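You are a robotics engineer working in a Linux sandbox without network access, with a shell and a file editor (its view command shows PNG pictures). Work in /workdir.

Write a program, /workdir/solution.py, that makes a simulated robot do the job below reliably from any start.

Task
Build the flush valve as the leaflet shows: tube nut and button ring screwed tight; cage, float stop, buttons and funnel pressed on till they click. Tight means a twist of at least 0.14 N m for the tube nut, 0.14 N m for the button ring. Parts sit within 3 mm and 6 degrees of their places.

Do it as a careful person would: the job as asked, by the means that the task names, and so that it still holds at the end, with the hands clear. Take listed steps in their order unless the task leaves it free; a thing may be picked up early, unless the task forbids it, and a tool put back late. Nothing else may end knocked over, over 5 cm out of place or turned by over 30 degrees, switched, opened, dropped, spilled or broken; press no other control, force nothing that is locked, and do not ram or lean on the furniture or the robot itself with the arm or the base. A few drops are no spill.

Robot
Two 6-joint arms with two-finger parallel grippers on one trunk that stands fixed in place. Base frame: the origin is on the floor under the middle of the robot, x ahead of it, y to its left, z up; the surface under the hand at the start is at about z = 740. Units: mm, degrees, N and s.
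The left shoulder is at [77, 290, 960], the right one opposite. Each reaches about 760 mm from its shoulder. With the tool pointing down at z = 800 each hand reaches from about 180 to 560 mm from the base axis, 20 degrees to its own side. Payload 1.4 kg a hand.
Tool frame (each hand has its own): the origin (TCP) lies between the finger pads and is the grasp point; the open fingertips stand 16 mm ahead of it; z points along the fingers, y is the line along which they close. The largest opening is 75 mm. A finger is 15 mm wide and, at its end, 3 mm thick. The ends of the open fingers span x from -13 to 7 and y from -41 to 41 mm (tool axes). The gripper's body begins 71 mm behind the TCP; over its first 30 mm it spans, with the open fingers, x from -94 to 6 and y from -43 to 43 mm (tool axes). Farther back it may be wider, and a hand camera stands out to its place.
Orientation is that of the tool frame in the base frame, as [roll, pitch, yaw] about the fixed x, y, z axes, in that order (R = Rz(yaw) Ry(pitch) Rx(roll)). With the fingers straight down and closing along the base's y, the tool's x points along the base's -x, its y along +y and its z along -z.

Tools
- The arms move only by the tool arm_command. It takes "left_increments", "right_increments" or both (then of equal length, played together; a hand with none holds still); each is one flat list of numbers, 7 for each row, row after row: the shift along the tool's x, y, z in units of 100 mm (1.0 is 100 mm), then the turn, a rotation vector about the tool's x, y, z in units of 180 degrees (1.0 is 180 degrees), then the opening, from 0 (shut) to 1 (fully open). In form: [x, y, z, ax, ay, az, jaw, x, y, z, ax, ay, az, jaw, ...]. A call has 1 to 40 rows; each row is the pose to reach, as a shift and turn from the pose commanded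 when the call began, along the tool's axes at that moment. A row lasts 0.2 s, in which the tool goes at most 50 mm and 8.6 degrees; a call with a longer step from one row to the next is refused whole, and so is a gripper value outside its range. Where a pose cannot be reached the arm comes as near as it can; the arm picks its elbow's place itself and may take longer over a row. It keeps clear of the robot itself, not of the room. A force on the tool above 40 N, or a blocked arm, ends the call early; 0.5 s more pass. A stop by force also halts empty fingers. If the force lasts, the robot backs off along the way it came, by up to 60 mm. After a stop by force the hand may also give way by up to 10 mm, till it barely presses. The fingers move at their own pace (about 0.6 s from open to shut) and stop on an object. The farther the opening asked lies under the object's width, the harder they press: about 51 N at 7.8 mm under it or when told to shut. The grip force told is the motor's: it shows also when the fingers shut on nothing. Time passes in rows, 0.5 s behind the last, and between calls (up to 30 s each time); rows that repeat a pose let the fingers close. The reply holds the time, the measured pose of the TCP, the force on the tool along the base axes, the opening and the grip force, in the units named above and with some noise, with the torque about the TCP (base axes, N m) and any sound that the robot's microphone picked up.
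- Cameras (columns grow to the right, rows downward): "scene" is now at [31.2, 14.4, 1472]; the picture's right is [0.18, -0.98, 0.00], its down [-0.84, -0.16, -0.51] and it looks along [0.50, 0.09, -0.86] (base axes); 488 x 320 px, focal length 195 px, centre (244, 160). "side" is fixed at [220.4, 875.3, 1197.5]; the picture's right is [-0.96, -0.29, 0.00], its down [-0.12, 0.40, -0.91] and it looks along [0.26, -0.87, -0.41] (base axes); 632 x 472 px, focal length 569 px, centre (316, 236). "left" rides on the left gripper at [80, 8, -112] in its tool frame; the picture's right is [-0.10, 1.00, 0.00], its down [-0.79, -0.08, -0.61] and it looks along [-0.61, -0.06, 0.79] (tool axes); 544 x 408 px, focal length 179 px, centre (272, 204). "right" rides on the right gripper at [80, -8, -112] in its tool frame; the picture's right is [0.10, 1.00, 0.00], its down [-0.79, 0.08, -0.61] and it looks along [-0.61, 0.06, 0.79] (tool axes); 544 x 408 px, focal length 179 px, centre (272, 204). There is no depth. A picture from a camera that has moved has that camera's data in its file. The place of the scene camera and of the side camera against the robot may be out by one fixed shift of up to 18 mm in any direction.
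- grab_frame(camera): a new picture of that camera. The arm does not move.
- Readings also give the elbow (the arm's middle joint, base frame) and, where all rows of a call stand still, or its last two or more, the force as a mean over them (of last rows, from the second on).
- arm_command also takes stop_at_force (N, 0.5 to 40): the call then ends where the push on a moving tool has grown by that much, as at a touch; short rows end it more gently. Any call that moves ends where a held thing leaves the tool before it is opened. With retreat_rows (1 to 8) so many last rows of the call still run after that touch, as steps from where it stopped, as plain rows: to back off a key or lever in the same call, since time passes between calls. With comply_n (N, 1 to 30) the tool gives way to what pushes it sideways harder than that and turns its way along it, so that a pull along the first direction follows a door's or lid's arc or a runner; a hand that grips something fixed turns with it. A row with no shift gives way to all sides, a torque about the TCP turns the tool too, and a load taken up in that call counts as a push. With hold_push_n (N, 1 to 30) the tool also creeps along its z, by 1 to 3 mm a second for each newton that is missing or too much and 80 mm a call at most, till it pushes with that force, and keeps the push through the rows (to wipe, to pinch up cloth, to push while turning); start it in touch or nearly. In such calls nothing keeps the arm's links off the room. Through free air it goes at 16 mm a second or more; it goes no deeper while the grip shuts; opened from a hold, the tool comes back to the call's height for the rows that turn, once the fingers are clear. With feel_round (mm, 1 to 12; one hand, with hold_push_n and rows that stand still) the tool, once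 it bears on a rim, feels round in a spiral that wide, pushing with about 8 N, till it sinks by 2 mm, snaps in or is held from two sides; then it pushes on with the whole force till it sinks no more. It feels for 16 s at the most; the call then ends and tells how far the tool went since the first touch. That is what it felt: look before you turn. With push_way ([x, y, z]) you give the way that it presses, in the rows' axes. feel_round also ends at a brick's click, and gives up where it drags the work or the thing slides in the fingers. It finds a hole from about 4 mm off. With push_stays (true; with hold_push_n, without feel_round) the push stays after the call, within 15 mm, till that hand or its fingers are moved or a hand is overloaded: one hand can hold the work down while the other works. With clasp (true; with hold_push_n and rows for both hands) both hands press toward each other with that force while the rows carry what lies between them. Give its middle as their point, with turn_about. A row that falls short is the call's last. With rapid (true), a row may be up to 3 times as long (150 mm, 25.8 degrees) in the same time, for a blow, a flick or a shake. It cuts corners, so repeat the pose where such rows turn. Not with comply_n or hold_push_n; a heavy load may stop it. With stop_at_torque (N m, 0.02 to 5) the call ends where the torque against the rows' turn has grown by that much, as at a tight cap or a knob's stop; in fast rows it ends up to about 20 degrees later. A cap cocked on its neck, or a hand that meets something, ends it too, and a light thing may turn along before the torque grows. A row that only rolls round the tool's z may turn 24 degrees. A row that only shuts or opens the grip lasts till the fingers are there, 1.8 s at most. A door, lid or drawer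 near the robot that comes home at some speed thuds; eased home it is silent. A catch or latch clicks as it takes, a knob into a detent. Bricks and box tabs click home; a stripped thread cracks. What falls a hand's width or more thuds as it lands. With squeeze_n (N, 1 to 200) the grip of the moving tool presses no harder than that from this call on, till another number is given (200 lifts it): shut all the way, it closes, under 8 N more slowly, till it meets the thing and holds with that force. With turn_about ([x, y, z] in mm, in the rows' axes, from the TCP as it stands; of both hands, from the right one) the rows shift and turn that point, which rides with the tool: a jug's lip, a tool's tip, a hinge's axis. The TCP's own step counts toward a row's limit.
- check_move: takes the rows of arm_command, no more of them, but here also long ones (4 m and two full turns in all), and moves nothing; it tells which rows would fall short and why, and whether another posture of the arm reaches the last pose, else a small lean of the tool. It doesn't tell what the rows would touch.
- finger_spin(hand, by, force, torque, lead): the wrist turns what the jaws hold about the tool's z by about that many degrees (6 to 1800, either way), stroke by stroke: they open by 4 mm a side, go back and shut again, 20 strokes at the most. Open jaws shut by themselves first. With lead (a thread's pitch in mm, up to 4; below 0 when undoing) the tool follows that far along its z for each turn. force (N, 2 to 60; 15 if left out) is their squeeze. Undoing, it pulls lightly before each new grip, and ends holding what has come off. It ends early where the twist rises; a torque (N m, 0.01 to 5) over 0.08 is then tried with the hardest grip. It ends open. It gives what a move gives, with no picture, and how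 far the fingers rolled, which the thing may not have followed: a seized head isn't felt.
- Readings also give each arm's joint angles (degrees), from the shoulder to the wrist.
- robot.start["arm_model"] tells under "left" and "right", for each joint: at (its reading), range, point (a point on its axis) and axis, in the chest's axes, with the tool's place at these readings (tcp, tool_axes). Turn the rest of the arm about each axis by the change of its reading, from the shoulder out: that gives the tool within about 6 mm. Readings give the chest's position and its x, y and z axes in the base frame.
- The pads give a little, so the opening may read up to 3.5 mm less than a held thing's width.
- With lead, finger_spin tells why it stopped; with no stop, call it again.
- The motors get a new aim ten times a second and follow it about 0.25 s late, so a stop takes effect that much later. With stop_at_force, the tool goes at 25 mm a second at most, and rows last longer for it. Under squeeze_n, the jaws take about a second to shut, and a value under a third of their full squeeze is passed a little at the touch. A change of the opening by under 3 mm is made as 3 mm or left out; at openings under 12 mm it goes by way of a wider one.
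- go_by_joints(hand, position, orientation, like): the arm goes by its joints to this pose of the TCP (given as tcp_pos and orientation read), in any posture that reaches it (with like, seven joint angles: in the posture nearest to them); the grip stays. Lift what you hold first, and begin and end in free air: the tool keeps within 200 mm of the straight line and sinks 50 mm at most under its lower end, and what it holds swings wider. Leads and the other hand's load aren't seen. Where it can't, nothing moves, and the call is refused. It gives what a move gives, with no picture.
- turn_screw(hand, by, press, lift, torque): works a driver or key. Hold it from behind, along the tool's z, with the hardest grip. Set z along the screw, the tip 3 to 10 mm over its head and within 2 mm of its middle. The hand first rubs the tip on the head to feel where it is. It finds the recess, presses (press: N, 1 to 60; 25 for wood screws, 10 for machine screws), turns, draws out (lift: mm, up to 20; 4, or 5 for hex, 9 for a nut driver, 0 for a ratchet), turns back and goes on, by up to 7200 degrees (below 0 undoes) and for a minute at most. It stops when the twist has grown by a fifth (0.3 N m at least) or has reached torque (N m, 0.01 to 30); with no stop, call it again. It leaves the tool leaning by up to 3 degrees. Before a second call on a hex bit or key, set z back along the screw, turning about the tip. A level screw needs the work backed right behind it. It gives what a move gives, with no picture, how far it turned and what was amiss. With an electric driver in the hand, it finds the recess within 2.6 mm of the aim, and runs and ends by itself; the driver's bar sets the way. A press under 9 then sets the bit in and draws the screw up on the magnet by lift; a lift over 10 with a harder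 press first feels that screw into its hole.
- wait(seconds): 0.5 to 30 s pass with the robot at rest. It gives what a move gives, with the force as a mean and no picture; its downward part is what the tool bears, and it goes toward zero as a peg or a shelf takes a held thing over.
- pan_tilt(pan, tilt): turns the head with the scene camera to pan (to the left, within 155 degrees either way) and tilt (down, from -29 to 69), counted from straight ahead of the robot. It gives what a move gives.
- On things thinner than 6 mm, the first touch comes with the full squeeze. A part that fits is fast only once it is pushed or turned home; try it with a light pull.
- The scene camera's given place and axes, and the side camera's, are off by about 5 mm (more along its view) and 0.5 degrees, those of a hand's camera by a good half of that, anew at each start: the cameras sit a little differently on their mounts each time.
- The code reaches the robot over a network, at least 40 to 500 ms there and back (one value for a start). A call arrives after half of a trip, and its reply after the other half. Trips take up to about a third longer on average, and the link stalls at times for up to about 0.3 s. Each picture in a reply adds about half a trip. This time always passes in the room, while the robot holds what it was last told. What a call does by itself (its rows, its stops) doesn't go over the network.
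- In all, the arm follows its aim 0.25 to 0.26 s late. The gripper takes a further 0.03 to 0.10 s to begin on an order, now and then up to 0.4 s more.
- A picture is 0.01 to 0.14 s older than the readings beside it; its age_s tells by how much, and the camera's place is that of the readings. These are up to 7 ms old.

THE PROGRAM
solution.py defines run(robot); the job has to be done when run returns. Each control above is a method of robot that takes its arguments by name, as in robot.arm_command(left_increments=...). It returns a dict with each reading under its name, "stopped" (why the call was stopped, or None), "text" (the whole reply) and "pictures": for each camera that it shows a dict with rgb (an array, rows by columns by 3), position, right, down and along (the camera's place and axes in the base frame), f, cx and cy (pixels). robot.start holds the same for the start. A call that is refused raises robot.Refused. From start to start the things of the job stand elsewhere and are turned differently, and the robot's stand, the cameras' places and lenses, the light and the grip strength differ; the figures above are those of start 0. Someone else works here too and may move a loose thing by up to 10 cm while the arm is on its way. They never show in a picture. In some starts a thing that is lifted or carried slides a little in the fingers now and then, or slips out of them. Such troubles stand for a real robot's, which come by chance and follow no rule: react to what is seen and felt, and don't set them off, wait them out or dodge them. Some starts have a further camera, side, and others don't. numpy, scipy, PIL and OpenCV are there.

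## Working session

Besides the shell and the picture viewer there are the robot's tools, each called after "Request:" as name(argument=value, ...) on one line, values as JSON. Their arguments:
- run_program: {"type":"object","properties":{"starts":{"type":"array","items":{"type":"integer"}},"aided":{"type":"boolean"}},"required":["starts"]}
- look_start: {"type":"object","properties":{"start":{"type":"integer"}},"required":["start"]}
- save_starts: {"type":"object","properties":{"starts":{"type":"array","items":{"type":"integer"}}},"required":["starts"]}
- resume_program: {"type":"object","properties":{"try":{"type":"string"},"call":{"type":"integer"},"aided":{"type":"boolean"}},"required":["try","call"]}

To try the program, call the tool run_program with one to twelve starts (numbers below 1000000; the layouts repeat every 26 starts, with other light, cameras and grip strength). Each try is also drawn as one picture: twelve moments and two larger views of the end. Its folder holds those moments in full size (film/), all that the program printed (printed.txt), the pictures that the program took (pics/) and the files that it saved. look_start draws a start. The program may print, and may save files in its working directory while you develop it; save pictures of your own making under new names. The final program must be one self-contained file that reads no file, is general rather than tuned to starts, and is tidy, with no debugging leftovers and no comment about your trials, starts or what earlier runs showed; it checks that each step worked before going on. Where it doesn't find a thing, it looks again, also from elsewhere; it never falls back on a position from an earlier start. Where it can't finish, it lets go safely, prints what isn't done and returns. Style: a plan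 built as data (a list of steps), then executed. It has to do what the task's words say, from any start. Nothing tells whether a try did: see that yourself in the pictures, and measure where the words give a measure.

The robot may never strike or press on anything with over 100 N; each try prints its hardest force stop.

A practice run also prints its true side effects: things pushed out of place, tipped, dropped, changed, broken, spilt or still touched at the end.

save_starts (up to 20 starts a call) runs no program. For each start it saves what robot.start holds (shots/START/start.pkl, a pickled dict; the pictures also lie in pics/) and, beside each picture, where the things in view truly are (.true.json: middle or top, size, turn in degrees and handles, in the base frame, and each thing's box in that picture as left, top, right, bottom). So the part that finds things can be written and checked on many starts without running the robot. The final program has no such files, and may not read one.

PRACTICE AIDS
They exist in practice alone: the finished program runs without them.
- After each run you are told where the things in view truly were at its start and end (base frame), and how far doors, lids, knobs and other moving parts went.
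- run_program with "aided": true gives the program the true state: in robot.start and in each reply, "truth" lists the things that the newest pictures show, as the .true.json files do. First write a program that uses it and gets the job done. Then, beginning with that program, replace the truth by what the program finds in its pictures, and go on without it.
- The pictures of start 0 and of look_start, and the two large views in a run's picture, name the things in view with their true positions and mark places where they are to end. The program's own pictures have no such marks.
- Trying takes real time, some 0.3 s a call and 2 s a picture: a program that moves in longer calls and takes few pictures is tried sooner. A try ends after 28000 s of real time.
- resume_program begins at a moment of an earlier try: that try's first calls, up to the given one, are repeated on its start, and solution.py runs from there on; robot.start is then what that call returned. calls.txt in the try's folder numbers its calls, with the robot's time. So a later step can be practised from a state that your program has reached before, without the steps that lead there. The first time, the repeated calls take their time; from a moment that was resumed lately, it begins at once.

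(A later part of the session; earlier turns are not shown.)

```bash
cd /workdir && cat src/f_arms.py src/g_scene.py src/h_find.py
```

```text
# ---------------------------------------------------------------- moving the arms

COMPLIANCE = np.array([0.8, 0.82, 0.82, 2.9, 6.3, 6.3])      # degrees per N m
FULL_OPENING = 75.0


class Trouble(Exception):
    """A step went wrong in a way that another attempt may mend."""


def ease(path, mm, degrees):
    """Where along a dense list of poses the rows fall (as fractional indices), starting and ending at half pace."""
    step = inv(path[:-1]) @ path[1:]
    angle = deg(np.arccos(((np.trace(step, axis1=1, axis2=2) - 2) / 2).clip(-1, 1)))
    length = np.r_[0, np.maximum(norm(step[:, :3, 3], axis=1) / mm, angle / degrees).cumsum()]
    pace = np.r_[0.5, np.ones(max(int(np.ceil(length[-1] - 1)), 0)), 0.5] if length[-1] > 0.5 else np.ones(1)
    return np.interp(pace.cumsum() / pace.sum() * length[-1], length, np.arange(len(path)))


class Arms:
    """Sends rows, keeps track of the commanded poses and hands the readings to the belief."""

    def __init__(self, robot, belief):
        self.robot, self.belief, self.reply = robot, belief, robot.start
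        self.aim = {hand: self.read_pose(hand) for hand in SIDE}
        self.jaw = {hand: min(self.opening(hand), FULL_OPENING) for hand in SIDE}
        self.lag = {hand: np.outer([-1, 1], [0.08, 0.25, 0.1, 0.2, 0.15, 0.12]) for hand in SIDE}
        self.heard = ''
        self.take(robot.start)

    def read_pose(self, hand):
        R = Rotation.from_euler('xyz', self.reply[hand + '_orientation'], degrees=True)
        return pose(R.as_matrix(), self.reply[hand + '_tcp_pos'])

    def joints(self, hand):
        return self.belief.joints[hand]

    def opening(self, hand):
        return self.reply[hand + '_opening']

    def load(self, hand):
        """Force and torque on the tool."""
        force = self.reply.get(hand + '_mean force') or self.reply[hand + '_contact_force']
        return np.r_[force, self.reply[hand + '_ft_torque']]

    def take(self, reply):
        self.reply = reply
        self.heard += reply['text']
        for hand in SIDE:
            self.belief.read(hand, joints_for(hand, self.read_pose(hand)))

    def send(self, hand, joints, hold=1, **options):
        """Commands a list of joint angles, row by row; tells whether the arm was let run to the end."""
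        poses = [self.aim[hand]]
        for T in links(hand, np.clip(joints, JOINT_MIN - 3, JOINT_MAX + 0.5))[-1]:
            x = log(inv(poses[-1]) @ T)
            count = int(max(norm(x[:3]) / 48, deg(norm(x[3:])) / 8.3)) + 1
            poses += list(between(poses[-1], T, np.arange(1, count + 1) / count))
        return self.play(hand, poses[1:] + poses[-1:] * hold, **options)

    def play(self, hand, poses, **options):
        for first in range(0, len(poses), 40):
            rows = [np.r_[log(inv(self.aim[hand]) @ T) / np.repeat([100, np.pi], 3), self.jaw[hand] / FULL_OPENING]
                    for T in poses[first:first + 40]]
            self.take(self.robot.arm_command(**{hand + '_increments': np.ravel(rows).tolist()}, **options))
            self.aim[hand] = poses[first + len(rows) - 1]
            if self.reply['stopped'] or 'as far as the arm can' in self.reply['text']:
                self.aim[hand] = self.read_pose(hand)
                return False
        return True

    def commanded(self, hand):
        return joints_for(hand, self.aim[hand])

    def trail(self, hand):
        return self.commanded(hand) - self.joints(hand)

    def sweep(self, hand, stations, mm):
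        """Moves by the joints through free air, and notes how far each trails its command one way or the other."""
        off = log(inv(self.aim[hand]) @ self.read_pose(hand))
        if norm(off[:3]) > 12 or deg(norm(off[3:])) > 3:
            self.aim[hand] = self.read_pose(hand)
        last = stations[-1] - ([self.joints(hand)] + stations)[-2]
        stations = [self.commanded(hand), *stations[:-1], stations[-1] + np.where(last < 0, *self.lag[hand])]
        rows = [a + (b - a) * at / 40 for a, b in zip(stations, stations[1:])
                for at in ease(links(hand, np.linspace(a, b, 41))[-1], mm, 7.5)]
        if not self.send(hand, rows):
            return False
        for row, sign in zip(self.lag[hand], (-1, 1)):
            row += (sign * last > 1) * 0.25 * (self.trail(hand) - row).clip(-1, 1)
        return True

    def yielding(self, hand, q, point, force):
        """How far the joints give when the hand exerts a force at a point of the tool."""
        points, axes, T = joint_screws(hand, q)
        return COMPLIANCE * (np.cross(axes, carry(T, point)[..., None, :] - points) @ force) / 1000

    def follow(self, hand, path, mm=12.0, degrees=7.0, hold=1, push=None, **options):
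        """Takes the true tool along a dense list of poses, leading the joints by their friction.

        push is a point of the tool and a force that the hand is to exert there all along.
        """
        at, q = ease(path, mm, degrees), self.belief.reach(hand, path)
        q = np.stack([np.interp(at, np.arange(len(path)), column) for column in q.T], 1)
        lag, now, rows = self.lag[hand], self.joints(hand), []
        trail = self.trail(hand)
        trail = np.where(abs(trail - lag.mean(0)) < 1.0, trail, lag.mean(0))
        for goal in q:
            step = goal - now
            extra = (np.where(step < 0, *lag) - trail) * (1 - np.exp(-abs(step) / 0.2))
            trail, now = trail + np.where((abs(step) > 1) | (extra * step > 0), extra, 0), goal
            rows.append(goal + trail)
        return self.send(hand, rows + (self.yielding(hand, q, *push) if push else 0 * q), hold, **options)

    def line(self, hand, T, **options):
        """Takes the true tool straight to T."""
        return self.follow(hand, between(self.belief[hand], T, np.linspace(0, 1, 9)), **options)

    def grip(self, hand, opening, squeeze=200):
        self.jaw[hand] = float(np.clip(opening, 0, FULL_OPENING))
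        self.play(hand, [self.aim[hand]], squeeze_n=squeeze)


# ---------------------------------------------------------------- the scene

def best_first(merit):
    order = np.argsort(-merit, axis=None)
    return order[np.isfinite(merit.flat[order])]


class Scene:
    """What stands where, and the moves and views that this leaves free."""

    def __init__(self, robot):
        self.robot = robot
        self.belief = Belief([*SHAPES, 'left camera', 'right camera', 'head'])
        self.arms = Arms(robot, self.belief)
        self.fixtures, self.table, self.site = [], None, None
        self.random = np.random.default_rng(0)
        for hand in SIDE:
            mount = inv(self.arms.read_pose(hand)) @ Picture(robot.start['pictures'][hand]).stated
            self.belief.put(hand + ' camera', hand, mount, spread([2, 2, 5], 0.3), mount)

    def parts(self):
        return [name for name in SHAPES if name in self.belief]

    def root(self, name):
        """The hand that carries a part, or None."""
        while name not in (None, *SIDE):
            name = self.belief.parent[name]
        return name

    def arm_solids(self, hand, q, opening=None):
        """The solids of an arm and their poses at the readings q; with an opening given, of the empty hand."""
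        belief = self.belief
        frames = [belief.base(hand) @ T for T in links(hand, q + belief.bend(hand, q))]
        held = [(SHAPES[name], frames[-1] @ inv(belief[hand]) @ belief[name])
                for name in self.parts() if self.root(name) == hand and opening is None]
        solids = gripper(hand, opening or round(self.arms.opening(hand)))
        return [(solid, frames[-1]) for solid in solids] + held + [(solid, frames[k]) for k, solid in ARM_LINKS]

    def other_arm(self, hand):
        return self.arm_solids(OTHER[hand], self.arms.joints(OTHER[hand]))

    def standing(self, but=()):
        return self.fixtures + [(SHAPES[name], self.belief[name]) for name in self.parts()
                                if name not in but and not self.root(name)]

    def room(self, hand, q, obstacles, opening=None, arm=None):
        """The gap that the arm keeps at each of the readings q; arm is the other arm's solids.

        With an opening given the hand is at work, and its fingertips may come closer than the rest.
        """
        solids, least = self.arm_solids(hand, q, opening), np.full(len(q), FAR)
        for k, (solid, poses) in enumerate(solids):
            near = obstacles + [(TRUNK, np.eye(4))] * (k < len(solids) - len(ARM_LINKS))
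            gaps = np.minimum(clearance(solid, poses, near), headroom(solid, poses))
            least = np.minimum(least, 3 * gaps + 1.5 if opening and k == 0 else gaps)
            if arm:
                least = np.minimum(least, (clearance(solid, poses, arm) - 8) * FAR / (FAR - 8))
        return least

    def ease_of(self, hand, poses, obstacles, opening, rise, strict=True):
        """How comfortably the hand works at each pose and up to rise mm above it; -inf where it can't."""
        merit, flat = np.full(poses.shape[:-2], -np.inf), poses.reshape(-1, 4, 4)
        k = np.flatnonzero((flat[:, 2, 2] < 0.1) & (abs(flat[:, 2, 1]) < 0.55))
        q, raised = self.belief.reach(hand, flat[k]), self.belief.reach(hand, lifted(flat[k], rise))
        margin = np.minimum(joint_margin(q), joint_margin(raised))
        margin[abs(q - raised).max(1) > 60] = 0
        keep = (margin > (7 if strict else 1)) & np.all([headroom(solid, flat[k]) > 0.5 for solid in gripper(hand, opening)], axis=0)
        k, margin = k[keep], margin[keep]
        gap = self.room(hand, q[keep], obstacles, opening)
        slant = ((180 - tilt(flat[k])) / 40) ** 2 + 4 * abs(flat[k, 2, 1])
        merit.flat[k] = np.where(gap > (3 if strict else 0.5), -12 / gap.clip(0.5, 15) - 12 / margin.clip(1, 30) - slant, -np.inf)
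        return merit

    def grasp_merits(self, hand, name, T, spare, rise, obstacles):
        """Rates every grasp and heading for the part at T."""
        every, clear = grasps(name)
        merit = np.full(clear.shape, -np.inf)
        for width in {g.width for g in every}:
            rows = [k for k, g in enumerate(every) if g.width == width and clear[k].any()]
            poses = T @ np.array([every[k].tool(HEADINGS) for k in rows])
            usable = clear[rows]
            rated = np.full(usable.shape, -np.inf)
            rated[usable] = self.ease_of(hand, poses[usable], obstacles, every[rows[0]].opening(spare), rise)
            merit[rows] = rated
        return merit

    def route(self, hand, goal, tries=60):
        """Joint stations that lead to the goal in free air, or None."""
        start, obstacles, arm = self.arms.joints(hand), self.standing(), self.other_arm(hand)
        ends = self.room(hand, np.array([start, goal]), obstacles, arm=arm)
        if ends[1] < 0:
            return None
        places, known = self.belief.tool(hand, np.array([start, goal])), {}

        def free(a, b):
            key = a.tobytes() + b.tobytes()
            if key not in known:
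                q = np.linspace(a, b, int(abs(b - a).max() / 2.5) + 3)
                away = norm(self.belief.tool(hand, q)[:, None, :3, 3] - places[:, :3, 3], axis=2)
                wanted = np.minimum(18, (ends - 1.5 + 0.12 * away).min(1))
                known[key] = (self.room(hand, q, obstacles, arm=arm) >= wanted).all()
            return known[key]

        def raised(k, height, jitter=0.0):
            q = self.belief.reach(hand, shift(z=max(height - places[k, 2, 3], 25)) @ places[k])
            return (q + jitter * self.random.normal(size=6)).clip(JOINT_MIN + 4, JOINT_MAX - 4)

        ups = [[[]] + [[raised(k, z)] for z in (0, 880, 940, 1000, 1070)] for k in (0, 1)]
        ways = [a + b for a in ups[0] for b in ups[1]]
        ways += [ups[0][self.random.integers(6)] + [raised(k % 2, 1020, 22.0)] + ups[1][self.random.integers(6)]
                 for k in range(tries)]
        ways = [[start, *way, goal] for way in ways]
        for way in sorted(ways, key=lambda w: norm(np.diff(w, axis=0), axis=1).sum() + 12 * len(w)):
            if all(free(a, b) for a, b in zip(way, way[1:])):
                return way[1:]
        return None

    def above(self, hand, T):
        """The lowest pose straight over T at which the hand has room to swing, or else the roomiest."""
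        poses = shift(z=np.arange(0, 200, 15)) @ T
        q = self.belief.reach(hand, poses)
        gaps = self.room(hand, q, self.standing(), arm=self.other_arm(hand))
        passable = np.logical_and.accumulate((joint_margin(q) > 2) & (gaps > gaps[0] - 1.5))
        return poses[np.argmax(passable * gaps.clip(0, 14))]

    def travel(self, hand, T, mm=42.0):
        """Takes the hand to T through free air, and the other hand out of its way if need be."""
        arms, belief = self.arms, self.belief
        first, last = self.above(hand, belief[hand]), self.above(hand, T)
        if first[2, 3] > belief[hand][2, 3] + 1:
            arms.line(hand, first, mm=25, hold=0)
        way = self.route(hand, belief.reach(hand, last))
        if way is None and not self.parked(OTHER[hand]) and T is not PARK[hand]:
            self.park(OTHER[hand])
            way = self.route(hand, belief.reach(hand, last))
        if way is None:
            raise Trouble('no free way for the %s hand' % hand)
        if not arms.sweep(hand, way, mm):
            raise Trouble('the %s hand was stopped on its way' % hand)
        if last[2, 3] > T[2, 3] + 1:
            arms.line(hand, T, mm=20)

    def parked(self, hand):
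        return norm((self.belief[hand] - PARK[hand])[:3, 3]) < 50

    def park(self, hand):
        if not self.parked(hand):
            self.travel(hand, PARK[hand])

    def make_way(self, hand, poses, opening=None):
        """Parks the other hand if it is near where this one is going to work."""
        solids = self.arm_solids(hand, self.belief.reach(hand, np.array(poses)), opening)
        if min(clearance(solid, T, self.other_arm(hand)).min() for solid, T in solids) < 20:
            self.park(OTHER[hand])

    def view(self, hand, point, merit, distances=(130, 170, 220), but=(), arm=None):
        """The pose from which the hand's camera sees the point best; merit rates the directions to the camera."""
        mount = self.belief.local[hand + ' camera']
        rays = np.array([(turn('y', -a) @ turn('x', b))[:3, 2] for a, b in ((14, -28), (14, 28), (33, -38), (33, 38), (0, -40), (0, 40))])
        spots = mount[:3, 3] + np.multiply.outer(distances, rays).reshape(-1, 3)
        heading, lean = np.mgrid[-180:180:15, -25:81:13].reshape(2, -1)
        poses = (shift(*point) @ down(heading, lean)[:, None] @ shift(*-spots.T)).reshape(-1, 4, 4)
        poses = np.r_[poses, [self.belief[hand]]]
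        q = self.belief.reach(hand, poses)
        eyes, seen = carry(poses, mount[:3, 3]), carry(inv(poses @ mount), point)
        score = merit(unit(eyes - point)) - np.log(seen[:, 2].clip(1)) - norm(q - self.arms.joints(hand), axis=1) / 400
        score[-1] += 0.3 if (abs(seen[-1, :2]) / [0.9, 0.6] < seen[-1, 2]).all() else -np.inf
        keep = (joint_margin(q) > 4) & np.isfinite(score)
        arm = self.other_arm(hand) if arm is None else arm
        for solid, T in self.standing(but) + arm[1:2]:
            keep[keep] = ~solid.hides(carry(inv(T), eyes[keep]), carry(inv(T), point))
        keep[-1] &= not any(solid.hides(mount[None, :3, 3], carry(inv(poses[-1]), point))[0]
                            for solid, _ in self.arm_solids(hand, q[-1])[:2])
        order = best_first(np.where(keep, score, -np.inf))
        for first in range(0, len(order), 60):
            batch = order[first:first + 60]
            batch = batch[self.room(hand, q[batch], self.standing(), arm=arm) > 15]
            if len(batch):
                return poses[batch[0]]
        return None

    def shoot(self, camera):
        """A picture taken with both arms at rest."""
        for _ in range(4):
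            before = np.array([self.belief[hand][:3, 3] for hand in SIDE])
            self.arms.take(self.robot.grab_frame(camera=camera))
            if abs(before - [self.belief[hand][:3, 3] for hand in SIDE]).max() < 0.7:
                break
        return Picture(self.arms.reply['pictures'][camera])

    def look(self, hand, *doubts):
        """Takes a picture and fits the belief to it; returns how well it bears out each part in view."""
        return self.study(self.shoot(hand), hand, *doubts)

    def study(self, picture, hand, *doubts):
        """For doubts, each a part and a spread, it also tries whether these parts have moved by so much."""
        solids = {name: (SHAPES[name], COLOUR[name]) for name in self.parts()}
        own, other = gripper(hand, round(self.arms.opening(hand)))[:2], self.other_arm(hand)
        other = other[:3] + other[-len(ARM_LINKS):]

        @lru_cache(maxsize=1)
        def placed(belief):
            return {name: (SHAPES[name], belief[name]) for name in solids}, [(solid, belief[hand]) for solid in own]

        def screens(belief, name):
            parts, fingers = placed(belief)
            return [v for n, v in parts.items() if n != name] + fingers + other

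        belief, rating = align(self.belief, picture, hand + ' camera', solids, screens)
        doubts = [doubt for doubt in doubts if doubt[0] in rating and rating[doubt[0]][1] < 0.7]
        if doubts:
            loose = self.belief.copy()
            for doubt in doubts:
                loose.loosen(*doubt)
            loose, second = align(loose, picture, hand + ' camera', solids, screens)
            if any(second[name][1] > max(rating[name][1] + 0.12, FAIR) for name, *_ in doubts if name in second):
                belief, rating = loose, second
        self.belief.become(belief)
        return rating

    def calibrate(self, hand, picture):
        """Fits the camera's place on the hand to the outline of the empty fingers."""
        fingers = {hand: (Fingers(self.arms.opening(hand)), 'dark')}
        belief, rating = align(self.belief, picture, hand + ' camera', fingers, lambda *_: [])
        if rating[hand][1] > 0.7:
            self.belief.become(belief)
        return rating[hand][1] > 0.7


PARK = {hand: shift(200, 480 * side, 1000) @ down(30 * side, 0) for hand, side in SIDE.items()}


# ---------------------------------------------------------------- finding things

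TABLE_HALF = np.array([357, 710.0])
TABLE_TOP = Solid(box((-357, 357), (-710, 710), (-1, 0)))
WALLS = Solid(box((365, 600), (-1000, 1000), (0, 900)), box((-600, 600), (-1000, -720), (0, 900)))
LEAFLET = Solid(Block([(x + t, y, z) for x, z in ((0, 0), (138, 263)) for y in (-210, 210) for t in (0, 4)]))
LEAFLET_ROOM = Solid(Block([(x, y, z) for x, z in ((-6, 0), (136, 272), (155, 272), (200, 0)) for y in (-222, 222)]))


def overhead(picture):
    """The picture as a camera in the same place would take it if it looked straight down, at 4 mm a pixel."""
    eye = picture.stated[:3, 3]
    v, u = np.mgrid[:330, :560]
    ground = np.dstack([1400.0 - 4 * v, 1120.0 - 4 * u, 0 * u + TABLE])
    return Picture(dict(rgb=picture.sample(picture.rgb, picture.project(carry(inv(picture.stated), ground))),
                        f=(eye[2] - TABLE) / 4, cx=(1122 - eye[1]) / 4, cy=(1402 - eye[0]) / 4, position=eye,
                        right=[0, -1, 0], down=[-1, 0, 0], along=[0, 0, -1]))


def locate(picture, camera, solid, colour, guesses, reach, screens=()):
    """Slides each guessed pose over the table by up to reach pixels; returns pairs of score and pose, best first."""
    found = []
    for T in guesses:
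        edges = picture.edges(camera, solid, T, screens)
        if edges:
            (score, offset), = peaks(picture.scores(edges, colour, reach), 1)
            middle = carry(T, edges.points.mean(0))
            moved = picture.on_level(camera, picture.project(carry(inv(camera), middle)) + offset, middle[2])
            found.append((score * min(1, 0.3 + edges.seen), shift(*moved - middle) @ T))
    return sorted(found, key=lambda pair: -pair[0])


def find_furniture(picture):
    """The poses of the table and of the leaflet on it, and the worse of their scores."""
    top = overhead(picture)

    def best(solid, colour, guesses, yaws):
        T = locate(top, top.stated, solid, colour, guesses, 60 if solid is TABLE_TOP else 35)[0][1]
        return locate(top, top.stated, solid, colour, T @ turn('z', yaws), 8)[0]

    score, table = best(TABLE_TOP, 'wood', shift(600, 0, TABLE) @ turn('z', np.arange(-60, 61, 2)), np.arange(-1, 1.1, 0.5))
    guesses = [table @ shift(x, y) @ turn('z', yaw) for x in (0, 150) for y in range(-450, 451, 150) for yaw in (-8, -3, 3, 8)]
    second, leaflet = best(LEAFLET, 'white', guesses, np.arange(-4, 4.1))
    return table, leaflet, (score, second)
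```

```bash
cd /workdir && cat src/i_skills.py src/j_build.py
```

```text
# ---------------------------------------------------------------- handling parts

@lru_cache(maxsize=None)
def rests(name):
    """The poses in which a part can rest on the table with its middle over the origin; upright comes first."""
    solid, found = SHAPES[name], [np.eye(4)]
    if name not in KEYED:
        r, z = np.vstack([piece.profile for piece in solid.pieces]).T
        hull = ConvexHull(np.c_[np.r_[r, -r], np.r_[z, z]])
        for (a, b), (nr, nz, _) in zip(hull.points[hull.simplices], hull.equations):
            if nr > -0.01 and nz > -0.99 and norm(b - a) > 12:
                found.append(turn('y', 180 - deg(np.arctan2(nr, nz))))
    middle = [0, 0, solid.middle[2]]
    return [shift(*-carry(R, middle)[:2], TABLE - carry(R, solid.extremes)[:, 2].min()) @ R for R in found]


def pairing(name, pick, place):
    """The best grasp for both ends of a move: its merit, its index and the index of its heading at the pick."""
    total = pick + (place if name in KEYED else place.max(1, keepdims=True))
    return total.max(), *np.unravel_index(total.argmax(), total.shape)


class Handler(Scene):
    """Picks parts up and puts them down."""

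    def settle(self, name):
        """Takes in that a part rests on the table."""
        belief = self.belief
        belief.attach(name, None)
        rest = min(rests(name), key=lambda R: abs(tilt(R) - tilt(belief[name])))
        if 1 < tilt(rest) < 179:
            belief.pin(name, lambda T: T[2, 2:] - rest[2, 2:], [0.002, 0.1])
        else:
            belief.pin(name, lambda T: T[2, [0, 1, 3]] - rest[2, [0, 1, 3]], [0.001, 0.001, 0.1])

    def level(self, name):
        """A part's pose; that of a round part that lies is rolled so that its y is level."""
        T = self.belief[name]
        return T @ turn('z', 180 + bearing(T[2, :2])) if name not in KEYED and 20 < tilt(T) < 160 else T

    def merits(self, name, T, spare=6, rise=40):
        obstacles = self.standing([name])
        return {hand: self.grasp_merits(hand, name, T, spare, rise, obstacles) for hand in SIDE}

    def stages(self, name):
        """Free poses on the table from which a part could be taken anew, likeliest first."""
        spots = self.free_spots(name)
        upright, *others = rests(name)
        turned = [upright] if name in KEYED else [R for R in others if 45 < tilt(R) < 135]
        yield [shift(x, y) @ upright for x, y in spots]
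        yield [shift(x, y) @ turn('z', yaw) @ R for x, y in spots[:2] for R in turned for yaw in range(0, 360, 45)]

    def next_move(self, name, goal):
        """The first move on the best way to a goal that is given by its merits, by way of the table if need be.

        Returns the hand, the grasp, its heading, and the pose on the table (None if the goal is within one move).
        """
        start = self.merits(name, self.level(name))
        nodes, batches = [(None, goal, 0.0)], self.stages(name)
        for batch in (None, *batches):
            if batch:
                fresh = [(T, self.merits(name, T)) for T in batch]
                known = fresh + [node[:2] for node in nodes[1:]]
                for _ in range(2):
                    nodes = nodes[:1] + [(T, m, max(worth + pairing(name, m[h], n[h])[0] - 3
                                                    for _, n, worth in nodes for h in SIDE)) for T, m in known]
            options = [(worth + pairing(name, start[h], m[h])[0], h, T, m) for T, m, worth in nodes for h in SIDE]
            total, hand, T, merits = max(options, key=lambda option: option[0])
            if total > (-14 if batch else -8):
                break
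        if not np.isfinite(total):
            raise Trouble('no grasp brings the %s nearer to its place' % name)
        _, k, heading = pairing(name, start[hand], merits[hand])
        return hand, grasps(name)[0][k], HEADINGS[heading], T

    def doubt(self, name):
        """How a part, with what it sits on, may have slid on the table."""
        while self.belief.parent[name]:
            name = self.belief.parent[name]
        return name, spread([4, 4, 0.1], [0.1, 0.1, 6])

    def miss(self, hand, T):
        return (self.belief[hand] - T)[:3, 3]

    def close_on(self, hand, name, grasp, target, squeeze):
        """Brings the open hand down round a part and shuts it; target() is the tool's pose as now believed."""
        arms = self.arms
        for attempt in range(3):
            arms.line(hand, target(), mm=16)
            self.look(hand, self.doubt(name))
            if (abs(self.miss(hand, target())) < [1.3, 1.3, 1.5]).all():
                break
        if norm(self.miss(hand, target())) > 4:
            raise Trouble('the %s hand does not get round the %s' % (hand, name))
        arms.grip(hand, 0, squeeze)
        if not -6 < arms.opening(hand) - grasp.width < 2:
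            raise Trouble('the fingers missed the %s' % name)

    def take(self, hand, name, grasp):
        """Takes in that the fingers have centred the part and now carry it."""
        belief = self.belief
        belief.attach(name, hand)
        belief.loosen(name, spread([0.4, 2, 0.3], [2, 0.6, 0.6 if name in KEYED else 2]), shift(PAD_X, 0, grasp.depth))
        belief.pin(name, lambda T: np.r_[carry(T, [0, 0, grasp.height])[1], T[1, 2]], [0.2, 0.01])

    def pick(self, hand, name, grasp, heading):
        self.seize(hand, name, grasp, heading, SQUEEZE.get(name, 35))
        self.take(hand, name, grasp)
        self.arms.line(hand, shift(z=30) @ self.belief[hand], mm=20)
        self.check_held(hand, name, grasp)

    def seize(self, hand, name, grasp, heading, squeeze):
        arms, belief = self.arms, self.belief
        before = self.level(name) @ grasp.tool(heading)

        def target():
            if name in KEYED or 20 < tilt(belief[name]) < 160:
                return self.level(name) @ grasp.tool(heading)
            return pose(before[:3, :3], carry(belief[name], [0, 0, grasp.height]) - before[:3, :3] @ [PAD_X, 0, grasp.depth])

        above = carry(belief[name], SHAPES[name].extremes)[:, 2].max() - before[2, 3] + 16
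        arms.jaw[hand] = grasp.opening(6)
        self.make_way(hand, [before, shift(z=40) @ before], grasp.opening(6))
        self.travel(hand, lifted(before, min(above + 14, 60)))
        rating = self.look(hand, self.doubt(name))
        if name not in rating or rating[name][1] < FAIR:
            raise Trouble('the %s is not where it was' % name)
        if norm(self.miss(hand, target())[:2]) > 2.5:
            arms.line(hand, lifted(target(), min(above + 4, 55)))
        self.close_on(hand, name, grasp, target, squeeze)

    def check_held(self, hand, name, grasp, viewer=None):
        """Looks at the part in the fingers, allowing for its having slid."""
        if self.arms.opening(hand) < grasp.width - 7:
            raise Trouble('the %s has slipped out of the fingers' % name)
        return self.look(viewer or hand, (name, spread([4, 0.2, 4], [0.5, 6, 1]), shift(PAD_X, 0, grasp.depth)))

    def tool_for(self, hand, name, T):
        """The tool's pose that puts the held part at T."""
        return T @ inv(self.belief.local[name])

    def best_turn(self, hand, name, grasp, T, rise):
        """The turn of the held part about its axis at T that suits the arm best."""
        turns = np.zeros(1) if name in KEYED else np.arange(0, 360, 5.0)
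        poses = self.tool_for(hand, name, T @ turn('z', turns))
        merit = self.ease_of(hand, poses, self.standing(), grasp.opening(4), rise, strict=False)
        if not np.isfinite(merit.max()):
            raise Trouble('the %s cannot be put there as it is held' % name)
        return turns[merit.argmax()]

    def let_go(self, hand, grasp, rise=35):
        self.arms.line(hand, self.belief[hand], hold=0)
        self.arms.grip(hand, grasp.opening(4))
        self.arms.line(hand, lifted(self.belief[hand], rise), mm=20)

    def put_down(self, hand, name, grasp, T):
        arms, belief = self.arms, self.belief
        T = T @ turn('z', self.best_turn(hand, name, grasp, T, 40))
        self.make_way(hand, [self.tool_for(hand, name, T)])
        self.travel(hand, self.tool_for(hand, name, shift(z=25) @ T))
        belief.loosen(name, spread([0.5, 0.1, 0.5], [0.1, 1, 0.1]), shift(PAD_X, 0, grasp.depth))
        self.check_held(hand, name, grasp)
        arms.line(hand, self.tool_for(hand, name, shift(z=6) @ T), mm=16)
        arms.line(hand, self.tool_for(hand, name, shift(z=-2.5) @ T), mm=4)
        belief.attach(name, None)
        belief.loosen(name, spread([1, 1, 2], 2))
        self.settle(name)
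        self.let_go(hand, grasp)
        self.look(hand, self.doubt(name))

    def fetch(self, name, goal):
        """Leaves the part in a hand that can take it to the goal; returns that hand and its grasp."""
        for _ in range(4):
            hand, grasp, heading, stage = self.next_move(name, goal())
            self.pick(hand, name, grasp, heading)
            if stage is None:
                return hand, grasp
            self.put_down(hand, name, grasp, stage)
        raise Trouble('the %s does not get into a good grasp' % name)

    def move(self, name, T):
        hand, grasp = self.fetch(name, lambda: self.merits(name, T))
        self.put_down(hand, name, grasp, T)

    # ------------------------------------------------------------ room on the table

    def gaps(self, points, but=()):
        """How far each point (x, y) is from the other things on the table; tall ones count as nearer."""
        P = np.c_[points, np.full(len(points), TABLE + 8)]
        gaps = [solid.distance(carry(inv(T), P)) - 12 * (carry(T, solid.extremes)[:, 2].max() > TABLE + 40)
                for solid, T in self.standing(but)]
        return np.min(gaps, axis=0)

    def free_spots(self, name, lasting=False):
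        """Spots on the table with room round them, where both hands reach; a lasting one is clear of the site."""
        spots = np.mgrid[200:620:15, -450:451:15].reshape(2, -1).T.astype(float)
        gap = np.minimum(self.gaps(spots, [name]), self.inside_table(spots) + 15)
        if lasting:
            gap = np.minimum(gap, WORK_ROOM.distance(carry(inv(self.site), np.c_[spots, np.full(len(spots), TABLE)])))
        gap -= norm(SHAPES[name].extremes[:, :2], axis=1).max()
        reach = np.array([norm(spots - shoulder(hand)[:2], axis=1) for hand in SIDE])
        merit = np.minimum(gap, 45) - (0.1 if lasting else 0.5) * (reach.max(0) - 450).clip(0)
        merit -= (abs(reach.min(0) - 370) - 90).clip(0)
        chosen = []
        for k in best_first(np.where(gap > (25 if lasting else 10), merit, -np.inf)):
            if len(chosen) < 4 and all(norm(spots[k] - spot) > 60 for spot in chosen):
                chosen.append(spots[k])
        return chosen

    def inside_table(self, points):
        """How far inside the table's edges each point (x, y) is."""
        return (TABLE_HALF - abs((points - self.table[:2, 3]) @ self.table[:2, :2])).min(-1)

    def crowding(self, site):
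        """The parts that lie where the valve would stand at that site."""
        return [name for name in self.parts() if name != 'foot' and not self.belief.parent[name]
                and WORK_ROOM.distance(carry(inv(site) @ self.belief[name], SHAPES[name].extremes)).min() < 0]

    def choose_site(self):
        """Where the foot shall stand: across the robot, with the socket well within reach of one hand."""
        options = []
        for hand, side in SIDE.items():
            for x, y in np.mgrid[280:501:15, 30:241:15].reshape(2, -1).T:
                site = shift(x, y * side, TABLE) @ turn('z', 90 * side)
                near = norm(carry(site, [SOCKET_X, 0, 0])[:2] - shoulder(hand)[:2])
                far = norm(site[:2, 3] - shoulder(OTHER[hand])[:2])
                if (290 < near < 385 and self.inside_table(carry(site, SHAPES['foot'].corners)[:, :2]).min() > 25
                        and clearance(WORK_ROOM, site[None], self.fixtures)[0] > 0):
                    cost = abs(near - 330) / 25 + max(far - 450, 0) / 50 + len(self.crowding(site))
                    options.append((cost, hand, site))
        if not options:
            raise Trouble('there is no room on the table')
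        return min(options, key=lambda option: option[0])[1:]


SQUEEZE = {'seal': 2.5}
WORK_ROOM = Solid(box((-100, 135), (-70, 70), (-10, 300)), box((-120, 180), (-115, 115), (33, 300)))


# ---------------------------------------------------------------- building

@dataclass(frozen=True)
class Fit:
    """A part, the part on which it sits, and its seat (x, z) there.

    stops are the heights over the seat at which it meets something, each with the play that it has there.
    """
    part: str
    base: str
    seat: tuple
    stops: tuple
    finish: str = 'rest'

    @property
    def clear(self):
        """The height over the seat at which the part is free of everything."""
        return self.stops[0][0] + 10 * (self.part == 'nut')


SHOVED = ('foot', spread([4, 4, 0.1], [0.3, 0.3, 5]))


class Builder(Handler):
    """Puts parts together."""

    def seat(self, fit, height=0.0):
        T = self.belief[fit.base] @ shift(fit.seat[0], 0, fit.seat[1] + height)
        if fit.part == 'cover':
            T = T @ turn('z', bearing(carry(inv(T) @ self.belief['tube'], [0, 0, 130])))
        return T

    def offset(self, fit):
        """The part's pose seen from its seat."""
        return inv(self.seat(fit)) @ self.belief[fit.part]

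    def stray(self, fit):
        """How far the part's mouth, or the cover's eye, is aside from where it has to pass."""
        points = np.array([[0, 0, 0]] + [[SOCKET_X, 0, 8]] * (fit.part == 'cover'))
        return norm((carry(self.offset(fit), points) - points)[:, :2], axis=1).max()

    def watch(self, hand, fit, poses):
        """Puts the other hand's camera where it sees the joint from the side, across this hand's own view."""
        viewer, belief = OTHER[hand], self.belief
        point = self.seat(fit, fit.stops[-1][0] + 4)[:3, 3]
        own = unit((carry(poses[-1], belief.local[hand + ' camera'][:3, 3]) - point)[:2])
        arm = [solid for T in poses for solid in self.arm_solids(hand, belief.reach(hand, T))]

        def merit(towards):
            across = abs(unit(towards[:, :2]) @ [own[1], -own[0]])
            return 1.5 * across.clip(0, 0.8) - 1.5 * (abs(towards[:, 2] - 0.3) - 0.12).clip(0)

        T = self.view(viewer, point, merit, but=[fit.base], arm=arm)
        if T is None:
            self.make_way(hand, poses)
        elif norm(log(inv(T) @ belief[viewer])) > 1e-3:
            self.travel(viewer, T)
        return T is not None

    def inspect(self, hand, fit, grasp, watched):
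        slid = fit.part, spread([3, 0.2, 3], [0.5, 5, 1]), shift(PAD_X, 0, grasp.depth)
        return [self.look(camera, slid, SHOVED) for camera in [hand] + [OTHER[hand]] * watched]

    def jostle(self, fit, grasp):
        """Allows for what a touch between the parts may have done."""
        self.belief.loosen('foot', spread([0.7, 0.7, 0.02], [0.05, 0.05, 0.7]))
        self.belief.loosen(fit.part, spread([0.3, 0.05, 0.3], [0.3, 1, 0.2]), shift(PAD_X, 0, grasp.depth))

    def bring_on(self, hand, fit, grasp):
        """Lowers the held part past each of its stops."""
        arms, belief = self.arms, self.belief
        top = fit.clear
        spin = turn('z', self.best_turn(hand, fit.part, grasp, self.seat(fit), top + 15))

        def tool(height, aside=(0, 0)):
            return self.tool_for(hand, fit.part, self.seat(fit, height) @ shift(*aside) @ spin)

        self.make_way(hand, [tool(top + 15)])
        self.travel(hand, tool(top + 15))
        watched = self.watch(hand, fit, [tool(0), tool(top + 15)])
        belief.loosen(fit.part, spread([0.5, 0.1, 0.5], [0.1, 1, 0.1]), shift(PAD_X, 0, grasp.depth))
        self.inspect(hand, fit, grasp, watched)
        for height, play in fit.stops:
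            threaded = fit.finish == 'screw' and height == fit.stops[-1][0]
            for attempt in range(6):
                for _ in range(3):
                    arms.line(hand, tool(height + 3.5), mm=8)
                    self.inspect(hand, fit, grasp, watched)
                    if self.stray(fit) < 0.6 * play:
                        break
                arms.line(hand, tool(height - 7.5), mm=2.5, hold=2)
                self.jostle(fit, grasp)
                if threaded or self.offset(fit)[2, 3] < height - 3:
                    break
                self.inspect(hand, fit, grasp, watched)
            else:
                raise Trouble('the %s does not go on' % fit.part)
        if fit.finish == 'rest':
            for _ in range(3):
                before = self.offset(fit)[2, 3]
                if arms.line(hand, tool(-2), mm=5, stop_at_force=7) or before - self.offset(fit)[2, 3] < 2:
                    break
            self.jostle(fit, grasp)
        self.inspect(hand, fit, grasp, watched)
        return watched

    def bear(self, hand, q, point, start, end):
        """Changes the downward push at a point of the tool; q is the command at which the hand just touches."""
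        forces = np.linspace(start, end, int(abs(end - start) / 5) + 2)[1:]
        return self.arms.send(hand, [q + self.arms.yielding(hand, q, point, [0, 0, -f]) for f in forces], hold=2)

    def press(self, hand, fit):
        """Presses the part in the fingers home, harder and harder till it clicks."""
        arms = self.arms
        q, point, last = arms.commanded(hand), (inv(self.belief[hand]) @ self.belief[fit.part])[:3, 3], 0
        arms.heard = ''
        for force in (8, 15, 21, 26, 30, 33):
            if not self.bear(hand, q, point, last, force):
                return 'click' in arms.heard
            last = force
            if 'click' in arms.heard:
                break
        self.bear(hand, arms.joints(hand), point, last, 0)
        return 'click' in arms.heard

    def regrip(self, fit):
        """Takes a part that is on its base from above."""
        merits = self.merits(fit.part, self.belief[fit.part], 5, 25)
        steep = np.array([[-(g.lean / 15) ** 2] for g in grasps(fit.part)[0]])
        hand = max(SIDE, key=lambda h: (merits[h] + steep).max())
        merit, k, heading = pairing(fit.part, merits[hand], steep)
        if not np.isfinite(merit):
            raise Trouble('the %s cannot be gripped in its place' % fit.part)
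        grasp = grasps(fit.part)[0][k]
        self.seize(hand, fit.part, grasp, HEADINGS[heading], 200)
        return hand, grasp

    def leave(self, hand, fit, grasp):
        """Lets go of a part that is on its base."""
        belief = self.belief
        local = inv(belief[fit.base]) @ belief[fit.part]
        height = self.offset(fit)[2, 3]
        belief.put(fit.part, fit.base, shift(fit.seat[0], 0, fit.seat[1] + height) @ turn('z', bearing(local[:2, 0])),
                   spread([0.4, 0.4, 2], 1))
        self.let_go(hand, grasp, rise=25)

    def stroke(self, fit):
        """The hand, grasp, first heading and clockwise angle that give the longest turn on the part where it is."""
        T, every, options = self.belief[fit.part], grasps(fit.part)[0], []
        for hand, merit in self.merits(fit.part, T, 4, 10).items():
            for k in np.flatnonzero(np.isfinite(merit).sum(1) > 1):
                q = self.belief.reach(hand, T @ every[k].tool(HEADINGS))
                for first in range(len(HEADINGS)):
                    worth, i = 0, first
                    while merit[k, i] > -6 and abs(q[i] - q[min(i + 1, first)]).max() < 40 and first - i < 13:
                        worth, i = worth + 1 / (1 - 0.2 * merit[k, i]), i - 1
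                    options.append((worth, hand, every[k], HEADINGS[first], 15 * (first - i - 1)))
        return max(options, key=lambda option: option[0])[1:]

    def orbit(self, hand, fit, angle, push=0.0, **options):
        """Turns the hand clockwise about the part's axis."""
        axis, T = self.belief[fit.part], self.belief[hand]
        path = axis @ turn('z', -np.linspace(0, angle, int(abs(angle) / 3) + 2)) @ inv(axis) @ T
        return self.arms.follow(hand, path, push=((inv(T) @ axis)[:3, 3], [0, 0, -push]), **options)

    def fit(self, fit):
        hand, grasp = self.fetch(fit.part, lambda: self.merits(fit.part, self.seat(fit), 4, fit.clear + 15))
        watched = self.bring_on(hand, fit, grasp)
        clicked = fit.finish != 'click' or abs(grasp.lean) <= 20 and self.press(hand, fit)
        self.leave(hand, fit, grasp)
        for camera in [hand] + [OTHER[hand]] * watched:
            self.look(camera, SHOVED)
        if not clicked:
            hand, grasp = self.regrip(fit)
            self.press(hand, fit)
            self.let_go(hand, grasp)
            self.belief.loosen(fit.part, spread([0.1, 0.1, 2], 0.5))
            self.look(hand, SHOVED)


PLAN = [
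    Fit('tube', 'foot', (SOCKET_X, 16), ((18, 1.1),)),
    Fit('nut', 'tube', (0, 8), ((116, 1.2), (7, 1)), 'screw'),
    Fit('seal', 'foot', (0, 16), ((56, 1.4),)),
    Fit('piston', 'foot', (0, 30), ((42, 1.4),)),
    Fit('ring float', 'piston', (0, 4), ((64, 2),)),
    Fit('cage', 'foot', (0, 16), ((82, 4), (8, 1.5)), 'click'),
    Fit('side float', 'foot', (ROD_X, 50), ((50, 1.4),)),
    Fit('float stop', 'foot', (ROD_X, 90), ((10, 1.6),), 'click'),
    Fit('cover', 'cage', (0, 92), ((34, 1.4), (8, 2))),
    Fit('button ring', 'cover', (0, 14), ((8, 0.8),), 'screw'),
    Fit('small button', 'cover', (GREEN_X, 22), ((9, 1.5),), 'click'),
    Fit('large button', 'cover', (BLUE_X, 22), ((9, 1.5),), 'click'),
    Fit('funnel', 'tube', (0, 124), ((10, 1),), 'click'),
]
```

```bash
cd /workdir && cat harness.py dv.py build.py lg.sh ov.py fk.sh tfake.py fake.py tab.py
```

```text
"""dev harness: logging, overlays, checkpoints"""
from dv import *
import traceback,functools,tab
KNOWN=tuple([h+'_'+k+':' for h in SIDE for k in 'tcp_pos,orientation,contact_force,mean force,ft_torque,opening,gripper_force,joint angles,elbow'.split(',')]+['time_s','chest ','head pan','stops so far'])
class Logged:
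    def __init__(s,robot,n=0): s.r=robot; s.n=n; s.start=robot.start; s.Refused=robot.Refused; s.t=0; s.truth={}; s.last=robot.start
    def __getattr__(s,k):
        if k.startswith('__') or k=='r': raise AttributeError(k)
        f=getattr(s.r,k)
        def g(**a):
            s.n+=1; r=f(**a); s.t=r.get('time_s',s.t); s.last=r
            if r.get('truth'): s.truth={NAME.get(t['name'],t['name']):t for t in r['truth']}
            extra=[l for l in r['text'].split('\n') if l.strip() and not l.startswith(KNOWN) and 'joints allow' not in l and l!=r['stopped']]
            if s.n<6: P(repr(r['text']),list(r))
            if k!='grab_frame':
                h='left' if 'left_increments' in a or a.get('hand')=='left' else 'right'
                o={x:y for x,y in a.items() if 'incr' not in x}
                P('    #%d %s %s rows %d'%(s.n,k[:3],h[0],len(a.get(h+'_increments',[]))//7),o or '',r.get(h+'_tcp_pos'),'F',r.get(h+'_mean force') or r.get(h+'_contact_force'),'M',r.get(h+'_ft_torque'),'jaw',r.get(h+'_opening'),r.get(h+'_gripper_force'),r['stopped'] or '',' | '.join(extra)[:400])
            return r
        return g
LOG=[None,None]
def P(*a):
    if LOG[0] is None: LOG[0]=open('log.txt','w')
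    print('%6.1f'%(LOG[1].t if LOG[1] else 0),*a,file=LOG[0],flush=True)
def short(v):
    if isinstance(v,np.ndarray) and v.shape==(4,4): return 'T(%.0f,%.0f,%.0f;yaw %.0f tilt %.0f)'%(*v[:3,3],bearing(v[:2,0]),tilt(v))
    if isinstance(v,Fit): return v.part
    if isinstance(v,Grasp): return 'G(h%g l%g)'%(v.height,v.lean)
    if isinstance(v,(tuple,list)): return '('+','.join(short(x) for x in v)[:150]+')'
    if callable(v) or isinstance(v,dict): return '.'
    if isinstance(v,float): return '%.2f'%v
    return str(v)
def traced(cls,names):
    for n in names:
        if not hasattr(cls,n): continue
        def mk(n,f):
            @functools.wraps(f)
            def g(self,*a,**k):
                t=time.process_time(); P('>',n,*map(short,a)); r=f(self,*a,**k)
                if r is not None or time.process_time()-t>3: P('<',n,short(r),'cpu %.1f'%(time.process_time()-t))
                return r
            return g
        setattr(cls,n,mk(n,getattr(cls,n)))
TOP=[c for c in vars(core).values() if isinstance(c,type) and issubclass(c,Scene)][-1]
class Dev(TOP):
    focus=None
    def study(self,picture,hand,*doubts):
        t=time.process_time(); before=self.belief.copy(); R=super().study(picture,hand,*doubts); B=self.belief; n=self.robot.n
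        os.makedirs('ov',exist_ok=True)
        P('  look',hand[0],'#%d'%n,' '.join('%s%s:%d'%(k[:2],k[-2:],100*q) for k,(e,q) in R.items()),'cpu %.1f'%(time.process_time()-t))
        f=doubts[0][0] if doubts else None
        f=self.focus.part if self.focus and (f=='foot' or f is None) else f
        if f in B:
            extra=''
            if self.focus and self.focus.part==f and norm(self.offset(self.focus)[:2,3])<15:
                O=self.offset(self.focus); extra='seat off %s tilt %s'%(O[:3,3].round(2),deg(O[:2,2]).round(1))
            if B.parent[f] in SIDE: extra+=' in hand %s'%B.local[f][:3,3].round(1)
            P('      ',f,short(B[f]),'moved',(B[f]-before[f])[:3,3].round(1) if f in before else '',extra,'| foot',short(B['foot']) if 'foot' in B else '')
        pickle.dump(dict(shot=dict(f=picture.focal,cx=picture.centre[0]+.5,cy=picture.centre[1]+.5,rgb=picture.rgb.astype(np.uint8),right=picture.stated[:3,0],down=picture.stated[:3,1],along=picture.stated[:3,2],position=picture.stated[:3,3]),
            hand=hand,focus=f,before=small(before),after=small(B,0),doubts=doubts,openings={h:self.arms.opening(h) for h in SIDE},truth=self.robot.truth,rating={k:q for k,(e,q) in R.items()}),open('ov/%04d.pkl'%n,'wb'))
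        return R
    def save(self,tag):
        d={k:v for k,v in vars(self).items() if k not in('robot','arms')}; a={k:v for k,v in vars(self.arms).items() if k!='robot'}; a['reply']={k:v for k,v in a['reply'].items() if k!='pictures'}
        pickle.dump((d,a,self.robot.n),open('ck_%s.pkl'%tag.replace(' ','_'),'wb')); P('== checkpoint',tag,'call',self.robot.n)
def small(B,cov=1):
    B=B.copy(); B.cov=B.cov if cov else None; return B
traced(Dev,'fit fetch next_move pick put_down move travel watch bring_on press leave screw stroke choose_site close_on park survey search seize hold_foot regrip clear_away recover'.split())
def begin(robot,ck=None):
    if ck:
        d,a,n=pickle.load(open(ck,'rb')); R=Logged(robot,n); LOG[1]=R; S=Dev.__new__(Dev); vars(S).update(d); S.robot=R; S.arms=Arms.__new__(Arms); vars(S.arms).update(a); S.arms.robot=R; return S
    R=Logged(robot); LOG[1]=R; return Dev(R)
def number(): return int(os.getcwd().split('start')[-1])
def quick_start(S,start):
    B=S.belief
    for n,t in tab.truth(start).items():
        if n in NAME: B.put(NAME[n],None,truepose(t),spread([1,1,.1],[.1,.1,1]) if t['tilt']<45 else spread([1,1,.5],[2,2,2]))
    for h in SIDE: P('cal',S.calibrate(h,Picture(S.robot.start['pictures'][h])))
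    for h in SIDE: S.travel(h,PARK[h])
    S.robot.pan_tilt(pan=0,tilt=58)
    S.table,leaf,sc=find_furniture(S.shoot('scene')); S.fixtures=[(WALLS,S.table),(LEAFLET_ROOM,leaf)]
    for h in SIDE:
        s=SIDE[h]
        for x,y,z,hd,ln in [(300,280,940,-10,0),(400,60,940,-10,25)]:
            S.travel(h,shift(x,y*s,z)@down(hd*s,ln)); pic=S.shoot(h); P('cal',S.calibrate(h,pic),B.local[h+' camera'][:3,3]); S.study(pic,h)
        S.park(h)
"""dev helpers"""
import os
os.environ['OMP_NUM_THREADS']=os.environ['OPENBLAS_NUM_THREADS']='1'
import build
if not os.path.exists('/workdir/core.py') or open('/workdir/core.py').read()!=build.source(): open('/workdir/core.py','w').write(build.source())
from core import *
import core,pickle,time,glob,sys
from mont import mont
np.set_printoptions(precision=2,suppress=True,linewidth=170)
NAME={'valve foot':'foot','overflow tube':'tube','tube nut':'nut','valve seal':'seal','valve piston':'piston','ring float':'ring float','valve cage':'cage','side float':'side float','float stop':'float stop','valve cover':'cover','button ring':'button ring','large flush button':'large button','small flush button':'small button','overflow funnel':'funnel'}
def readpose(r,h): return pose(Rotation.from_euler('xyz',r[h+'_orientation'],degrees=True).as_matrix(),r[h+'_tcp_pos'])
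def truepose(t):
    n=NAME[t['name']]; R=turn('z',t['yaw'])
    if t['tilt']>45: R=R@turn('x',90) if n=='cage' else R@turn('y',-90)
    T=shift(*t['centre'])@R@shift(*-SHAPES[n].middle)
    if t['tilt']<45 and t['foot_top_z'][0]<741: T[2,3]=TABLE
    return T
def overlay(pic,C,items,k=3,box=None,flip=True,gamma=1,dots=True):
    h,w=pic.rgb.shape[:2]; x0,y0,x1,y1=[int(v) for v in (box if box is not None else (0,0,w,h))]; x0,y0=max(0,x0),max(0,y0)
    im=cv2.resize((255*(pic.rgb[y0:y1,x0:x1,::-1]/255)**gamma).astype(np.uint8),None,fx=k,fy=k,interpolation=cv2.INTER_CUBIC).copy()
    for i,(s,T) in enumerate(items):
        e=pic.edges(C,s,T,items[:i]+items[i+1:])
        if e is None or not dots: continue
        for u,o in zip(e.pixels,e.outline): cv2.circle(im,tuple(int(v) for v in (((u-[x0,y0]+.5)*k-.5)*8)),6,(255,0,255) if o else (0,255,0),-1,cv2.LINE_AA,3)
    return im[::-1,::-1].copy() if flip else im
import glob
def source(): return ''.join(open(f).read() for f in sorted(glob.glob('/workdir/src/*.py')))
if __name__=='__main__': open('/workdir/core.py','w').write(source())
#!/bin/bash
# lg.sh run from to : compact log
sed -n "/$2/,/$3/p" runs/$1/log.txt | sed -E 's/(left|right) joints allow.*//; s/\| foot.*//; s/ cpu [0-9.]+//; s/in hand.*//; s/ +/ /g; s/ T\([^)]*\) moved/ mv/; s/(-?[0-9]+\.[0-9])[0-9]* /\1 /g' | grep -vE '> (fetch|next_move|travel|close_on)|< (fetch|bring_on)' | awk '/^ ?[0-9.]+ look/{printf "%s",$0; getline; if ($0 ~ / mv /) {sub(/^ ?[0-9.]+/,""); print " ::"$0} else {print ""; print}; next} {print}' | cut -c1-${4:-220}
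"""ov.py run calls [dots] [size] [radius px] [focus]: crops of looks with the belief drawn in"""
from harness import *
from v1 import grid
def crop(run,n,dots=1,size=400,rad_=None,focus=None):
    d=pickle.load(open('/workdir/runs/%s/ov/%04d.pkl'%(run,n),'rb')); B=d['after']; pic=Picture(d['shot']); C=B[d['hand']+' camera']; f=focus or d['focus']
    items=[(SHAPES[k],B[k]) for k in SHAPES if k in B]
    if f in B and rad_!=0:
        X=carry(inv(C)@B[f],SHAPES[f].middle); c=pic.project(X); r=rad_ or max(30,1.4*SHAPES[f].radius*pic.focal/X[2])
    else: c=np.array([272,204]); r=272
    x0,y0=[int(np.clip(c[i]-r,0,max(0,pic.extent[i]-2*r))) for i in (0,1)]
    im=overlay(pic,C,items,k=size/(2*r),box=(x0,y0,x0+2*r,y0+2*r),dots=dots,gamma=.8)
    pad=np.zeros((size,size,3),np.uint8); im=im[:size,:size]; pad[:im.shape[0],:im.shape[1]]=im
    cv2.putText(pad,'%d%s'%(n,d['hand'][0]),(4,18),0,.6,(0,255,255),2); return pad
if __name__=='__main__':
    a=sys.argv; ims=[crop(a[1],int(n),*[int(v) for v in a[3:6]],*a[6:]) for n in a[2].split(',')]
    size=ims[0].shape[0]; grid(ims,min(len(ims),1600//size),'/workdir/v/a.png')
#!/bin/bash
# fake runs over layouts
python3 -c "import dv"
printf '%s\n' "$@" | xargs -P2 -I{} sh -c 'python3 tfake.py {} >/dev/null 2>&1'
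for s in "$@"; do echo "== $s $(grep -E '< choose_site' /tmp/fk/x_start$s/log.txt | cut -c22-60) $(grep -E '< next_move|> fit|> move|Error|Trouble:|watch False' /tmp/fk/x_start$s/log.txt | sed -E 's/^ *[0-9.]+ //; s/> (fit|move) ([a-z]+ ?[a-z]*).*/|\2/; s/< next_move \((.)[a-z]+,G\(h[0-9.]+ l([-0-9]+)\),[-0-9.]+,(.).*/\1\2\3/; s/N$//' | tr '\n' ' ')"; done
import sys,os
os.makedirs('/tmp/fk/x_start'+sys.argv[1],exist_ok=True); os.chdir('/tmp/fk/x_start'+sys.argv[1]); sys.path.insert(0,'/workdir')
from harness import *
from fake import Fake
import harness,solution
st=int(sys.argv[1])
class F(Fake):
    def pan_tilt(s,**k): return s.r
    def wait(s,**k): return s.r
    def grab_frame(s,camera):
        if camera=='scene':
            if not glob.glob('/workdir/runs/00[89]_start%d/shots.pkl'%st): return {**s.r,'pictures':s.start['pictures']}
            return {**s.r,'pictures':{'scene':[x for x in pickle.load(open(glob.glob('/workdir/runs/00[89]_start%d/shots.pkl'%st)[0],'rb')) if x['cam']=='scene'][0]}}
        return super().grab_frame(camera)
    def arm_command(s,**k):
        r=super().arm_command(**k)
        for h in SIDE:
            if h+'_increments' in k and r[h+'_opening']<.1: r[h+'_opening']=W[0]
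        return r
W=[0]
old=Dev.close_on
def co(self,hand,name,grasp,*a): W[0]=grasp.width-1; return old(self,hand,name,grasp,*a)
Dev.close_on=co
def study(self,*a): return {n:(None,.9) for n in self.parts()}
Dev.study=study
solution.N=13; solution.run(F(st))
"""kinematic stand-in for the robot, to catch exceptions before a run"""
from dv import *
class Fake:
    class Refused(Exception): pass
    def __init__(s,start):
        s.start=pickle.load(open(f'/workdir/shots/{start}/start.pkl','rb')); s.r=dict(s.start); s.T={h:readpose(s.r,h) for h in SIDE}; s.t=0
    def arm_command(s,**k):
        for h in SIDE:
            if h+'_increments' in k:
                R=np.reshape(k[h+'_increments'],(-1,7)); assert len(R)<=40; Ts=[np.eye(4)]+[exp(r[:6]*np.repeat([100,np.pi],3)) for r in R]
                for a,b in zip(Ts,Ts[1:]): x=log(inv(a)@b); assert norm(x[:3])<=50 and deg(norm(x[3:]))<=8.6,x
                s.T[h]=s.T[h]@Ts[-1]; s.t+=.2*len(R)+.6
                s.r={**s.r,h+'_tcp_pos':list(s.T[h][:3,3]),h+'_orientation':list(Rotation.from_matrix(s.T[h][:3,:3]).as_euler('xyz',degrees=True)),h+'_opening':R[-1,6]*75,'stopped':None,'time_s':s.t}
        return s.r
    def grab_frame(s,camera):
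        p=dict(s.start['pictures'][camera]); p['rgb']=p['rgb']*0+128; return {**s.r,'pictures':{camera:p}}
import json,glob,pickle,sys
def truth(s):
    T={}
    for f in glob.glob(f'/workdir/shots/{s}/pics/*.true.json'):
        for t in json.load(open(f))['things']:
            T[t['name']]=t
    return T
if __name__=='__main__':
    names=set()
    for s in range(28):
        T=truth(s); names|=set(T)
    for n in sorted(names):
        print(n)
        for s in range(28):
            T=truth(s)
            t=T.get(n)
            print('  ',s,None if not t else (t['centre'],t['size'],t['yaw'],t['tilt']), end=';' if s%3!=2 else '\n')
        print()
```

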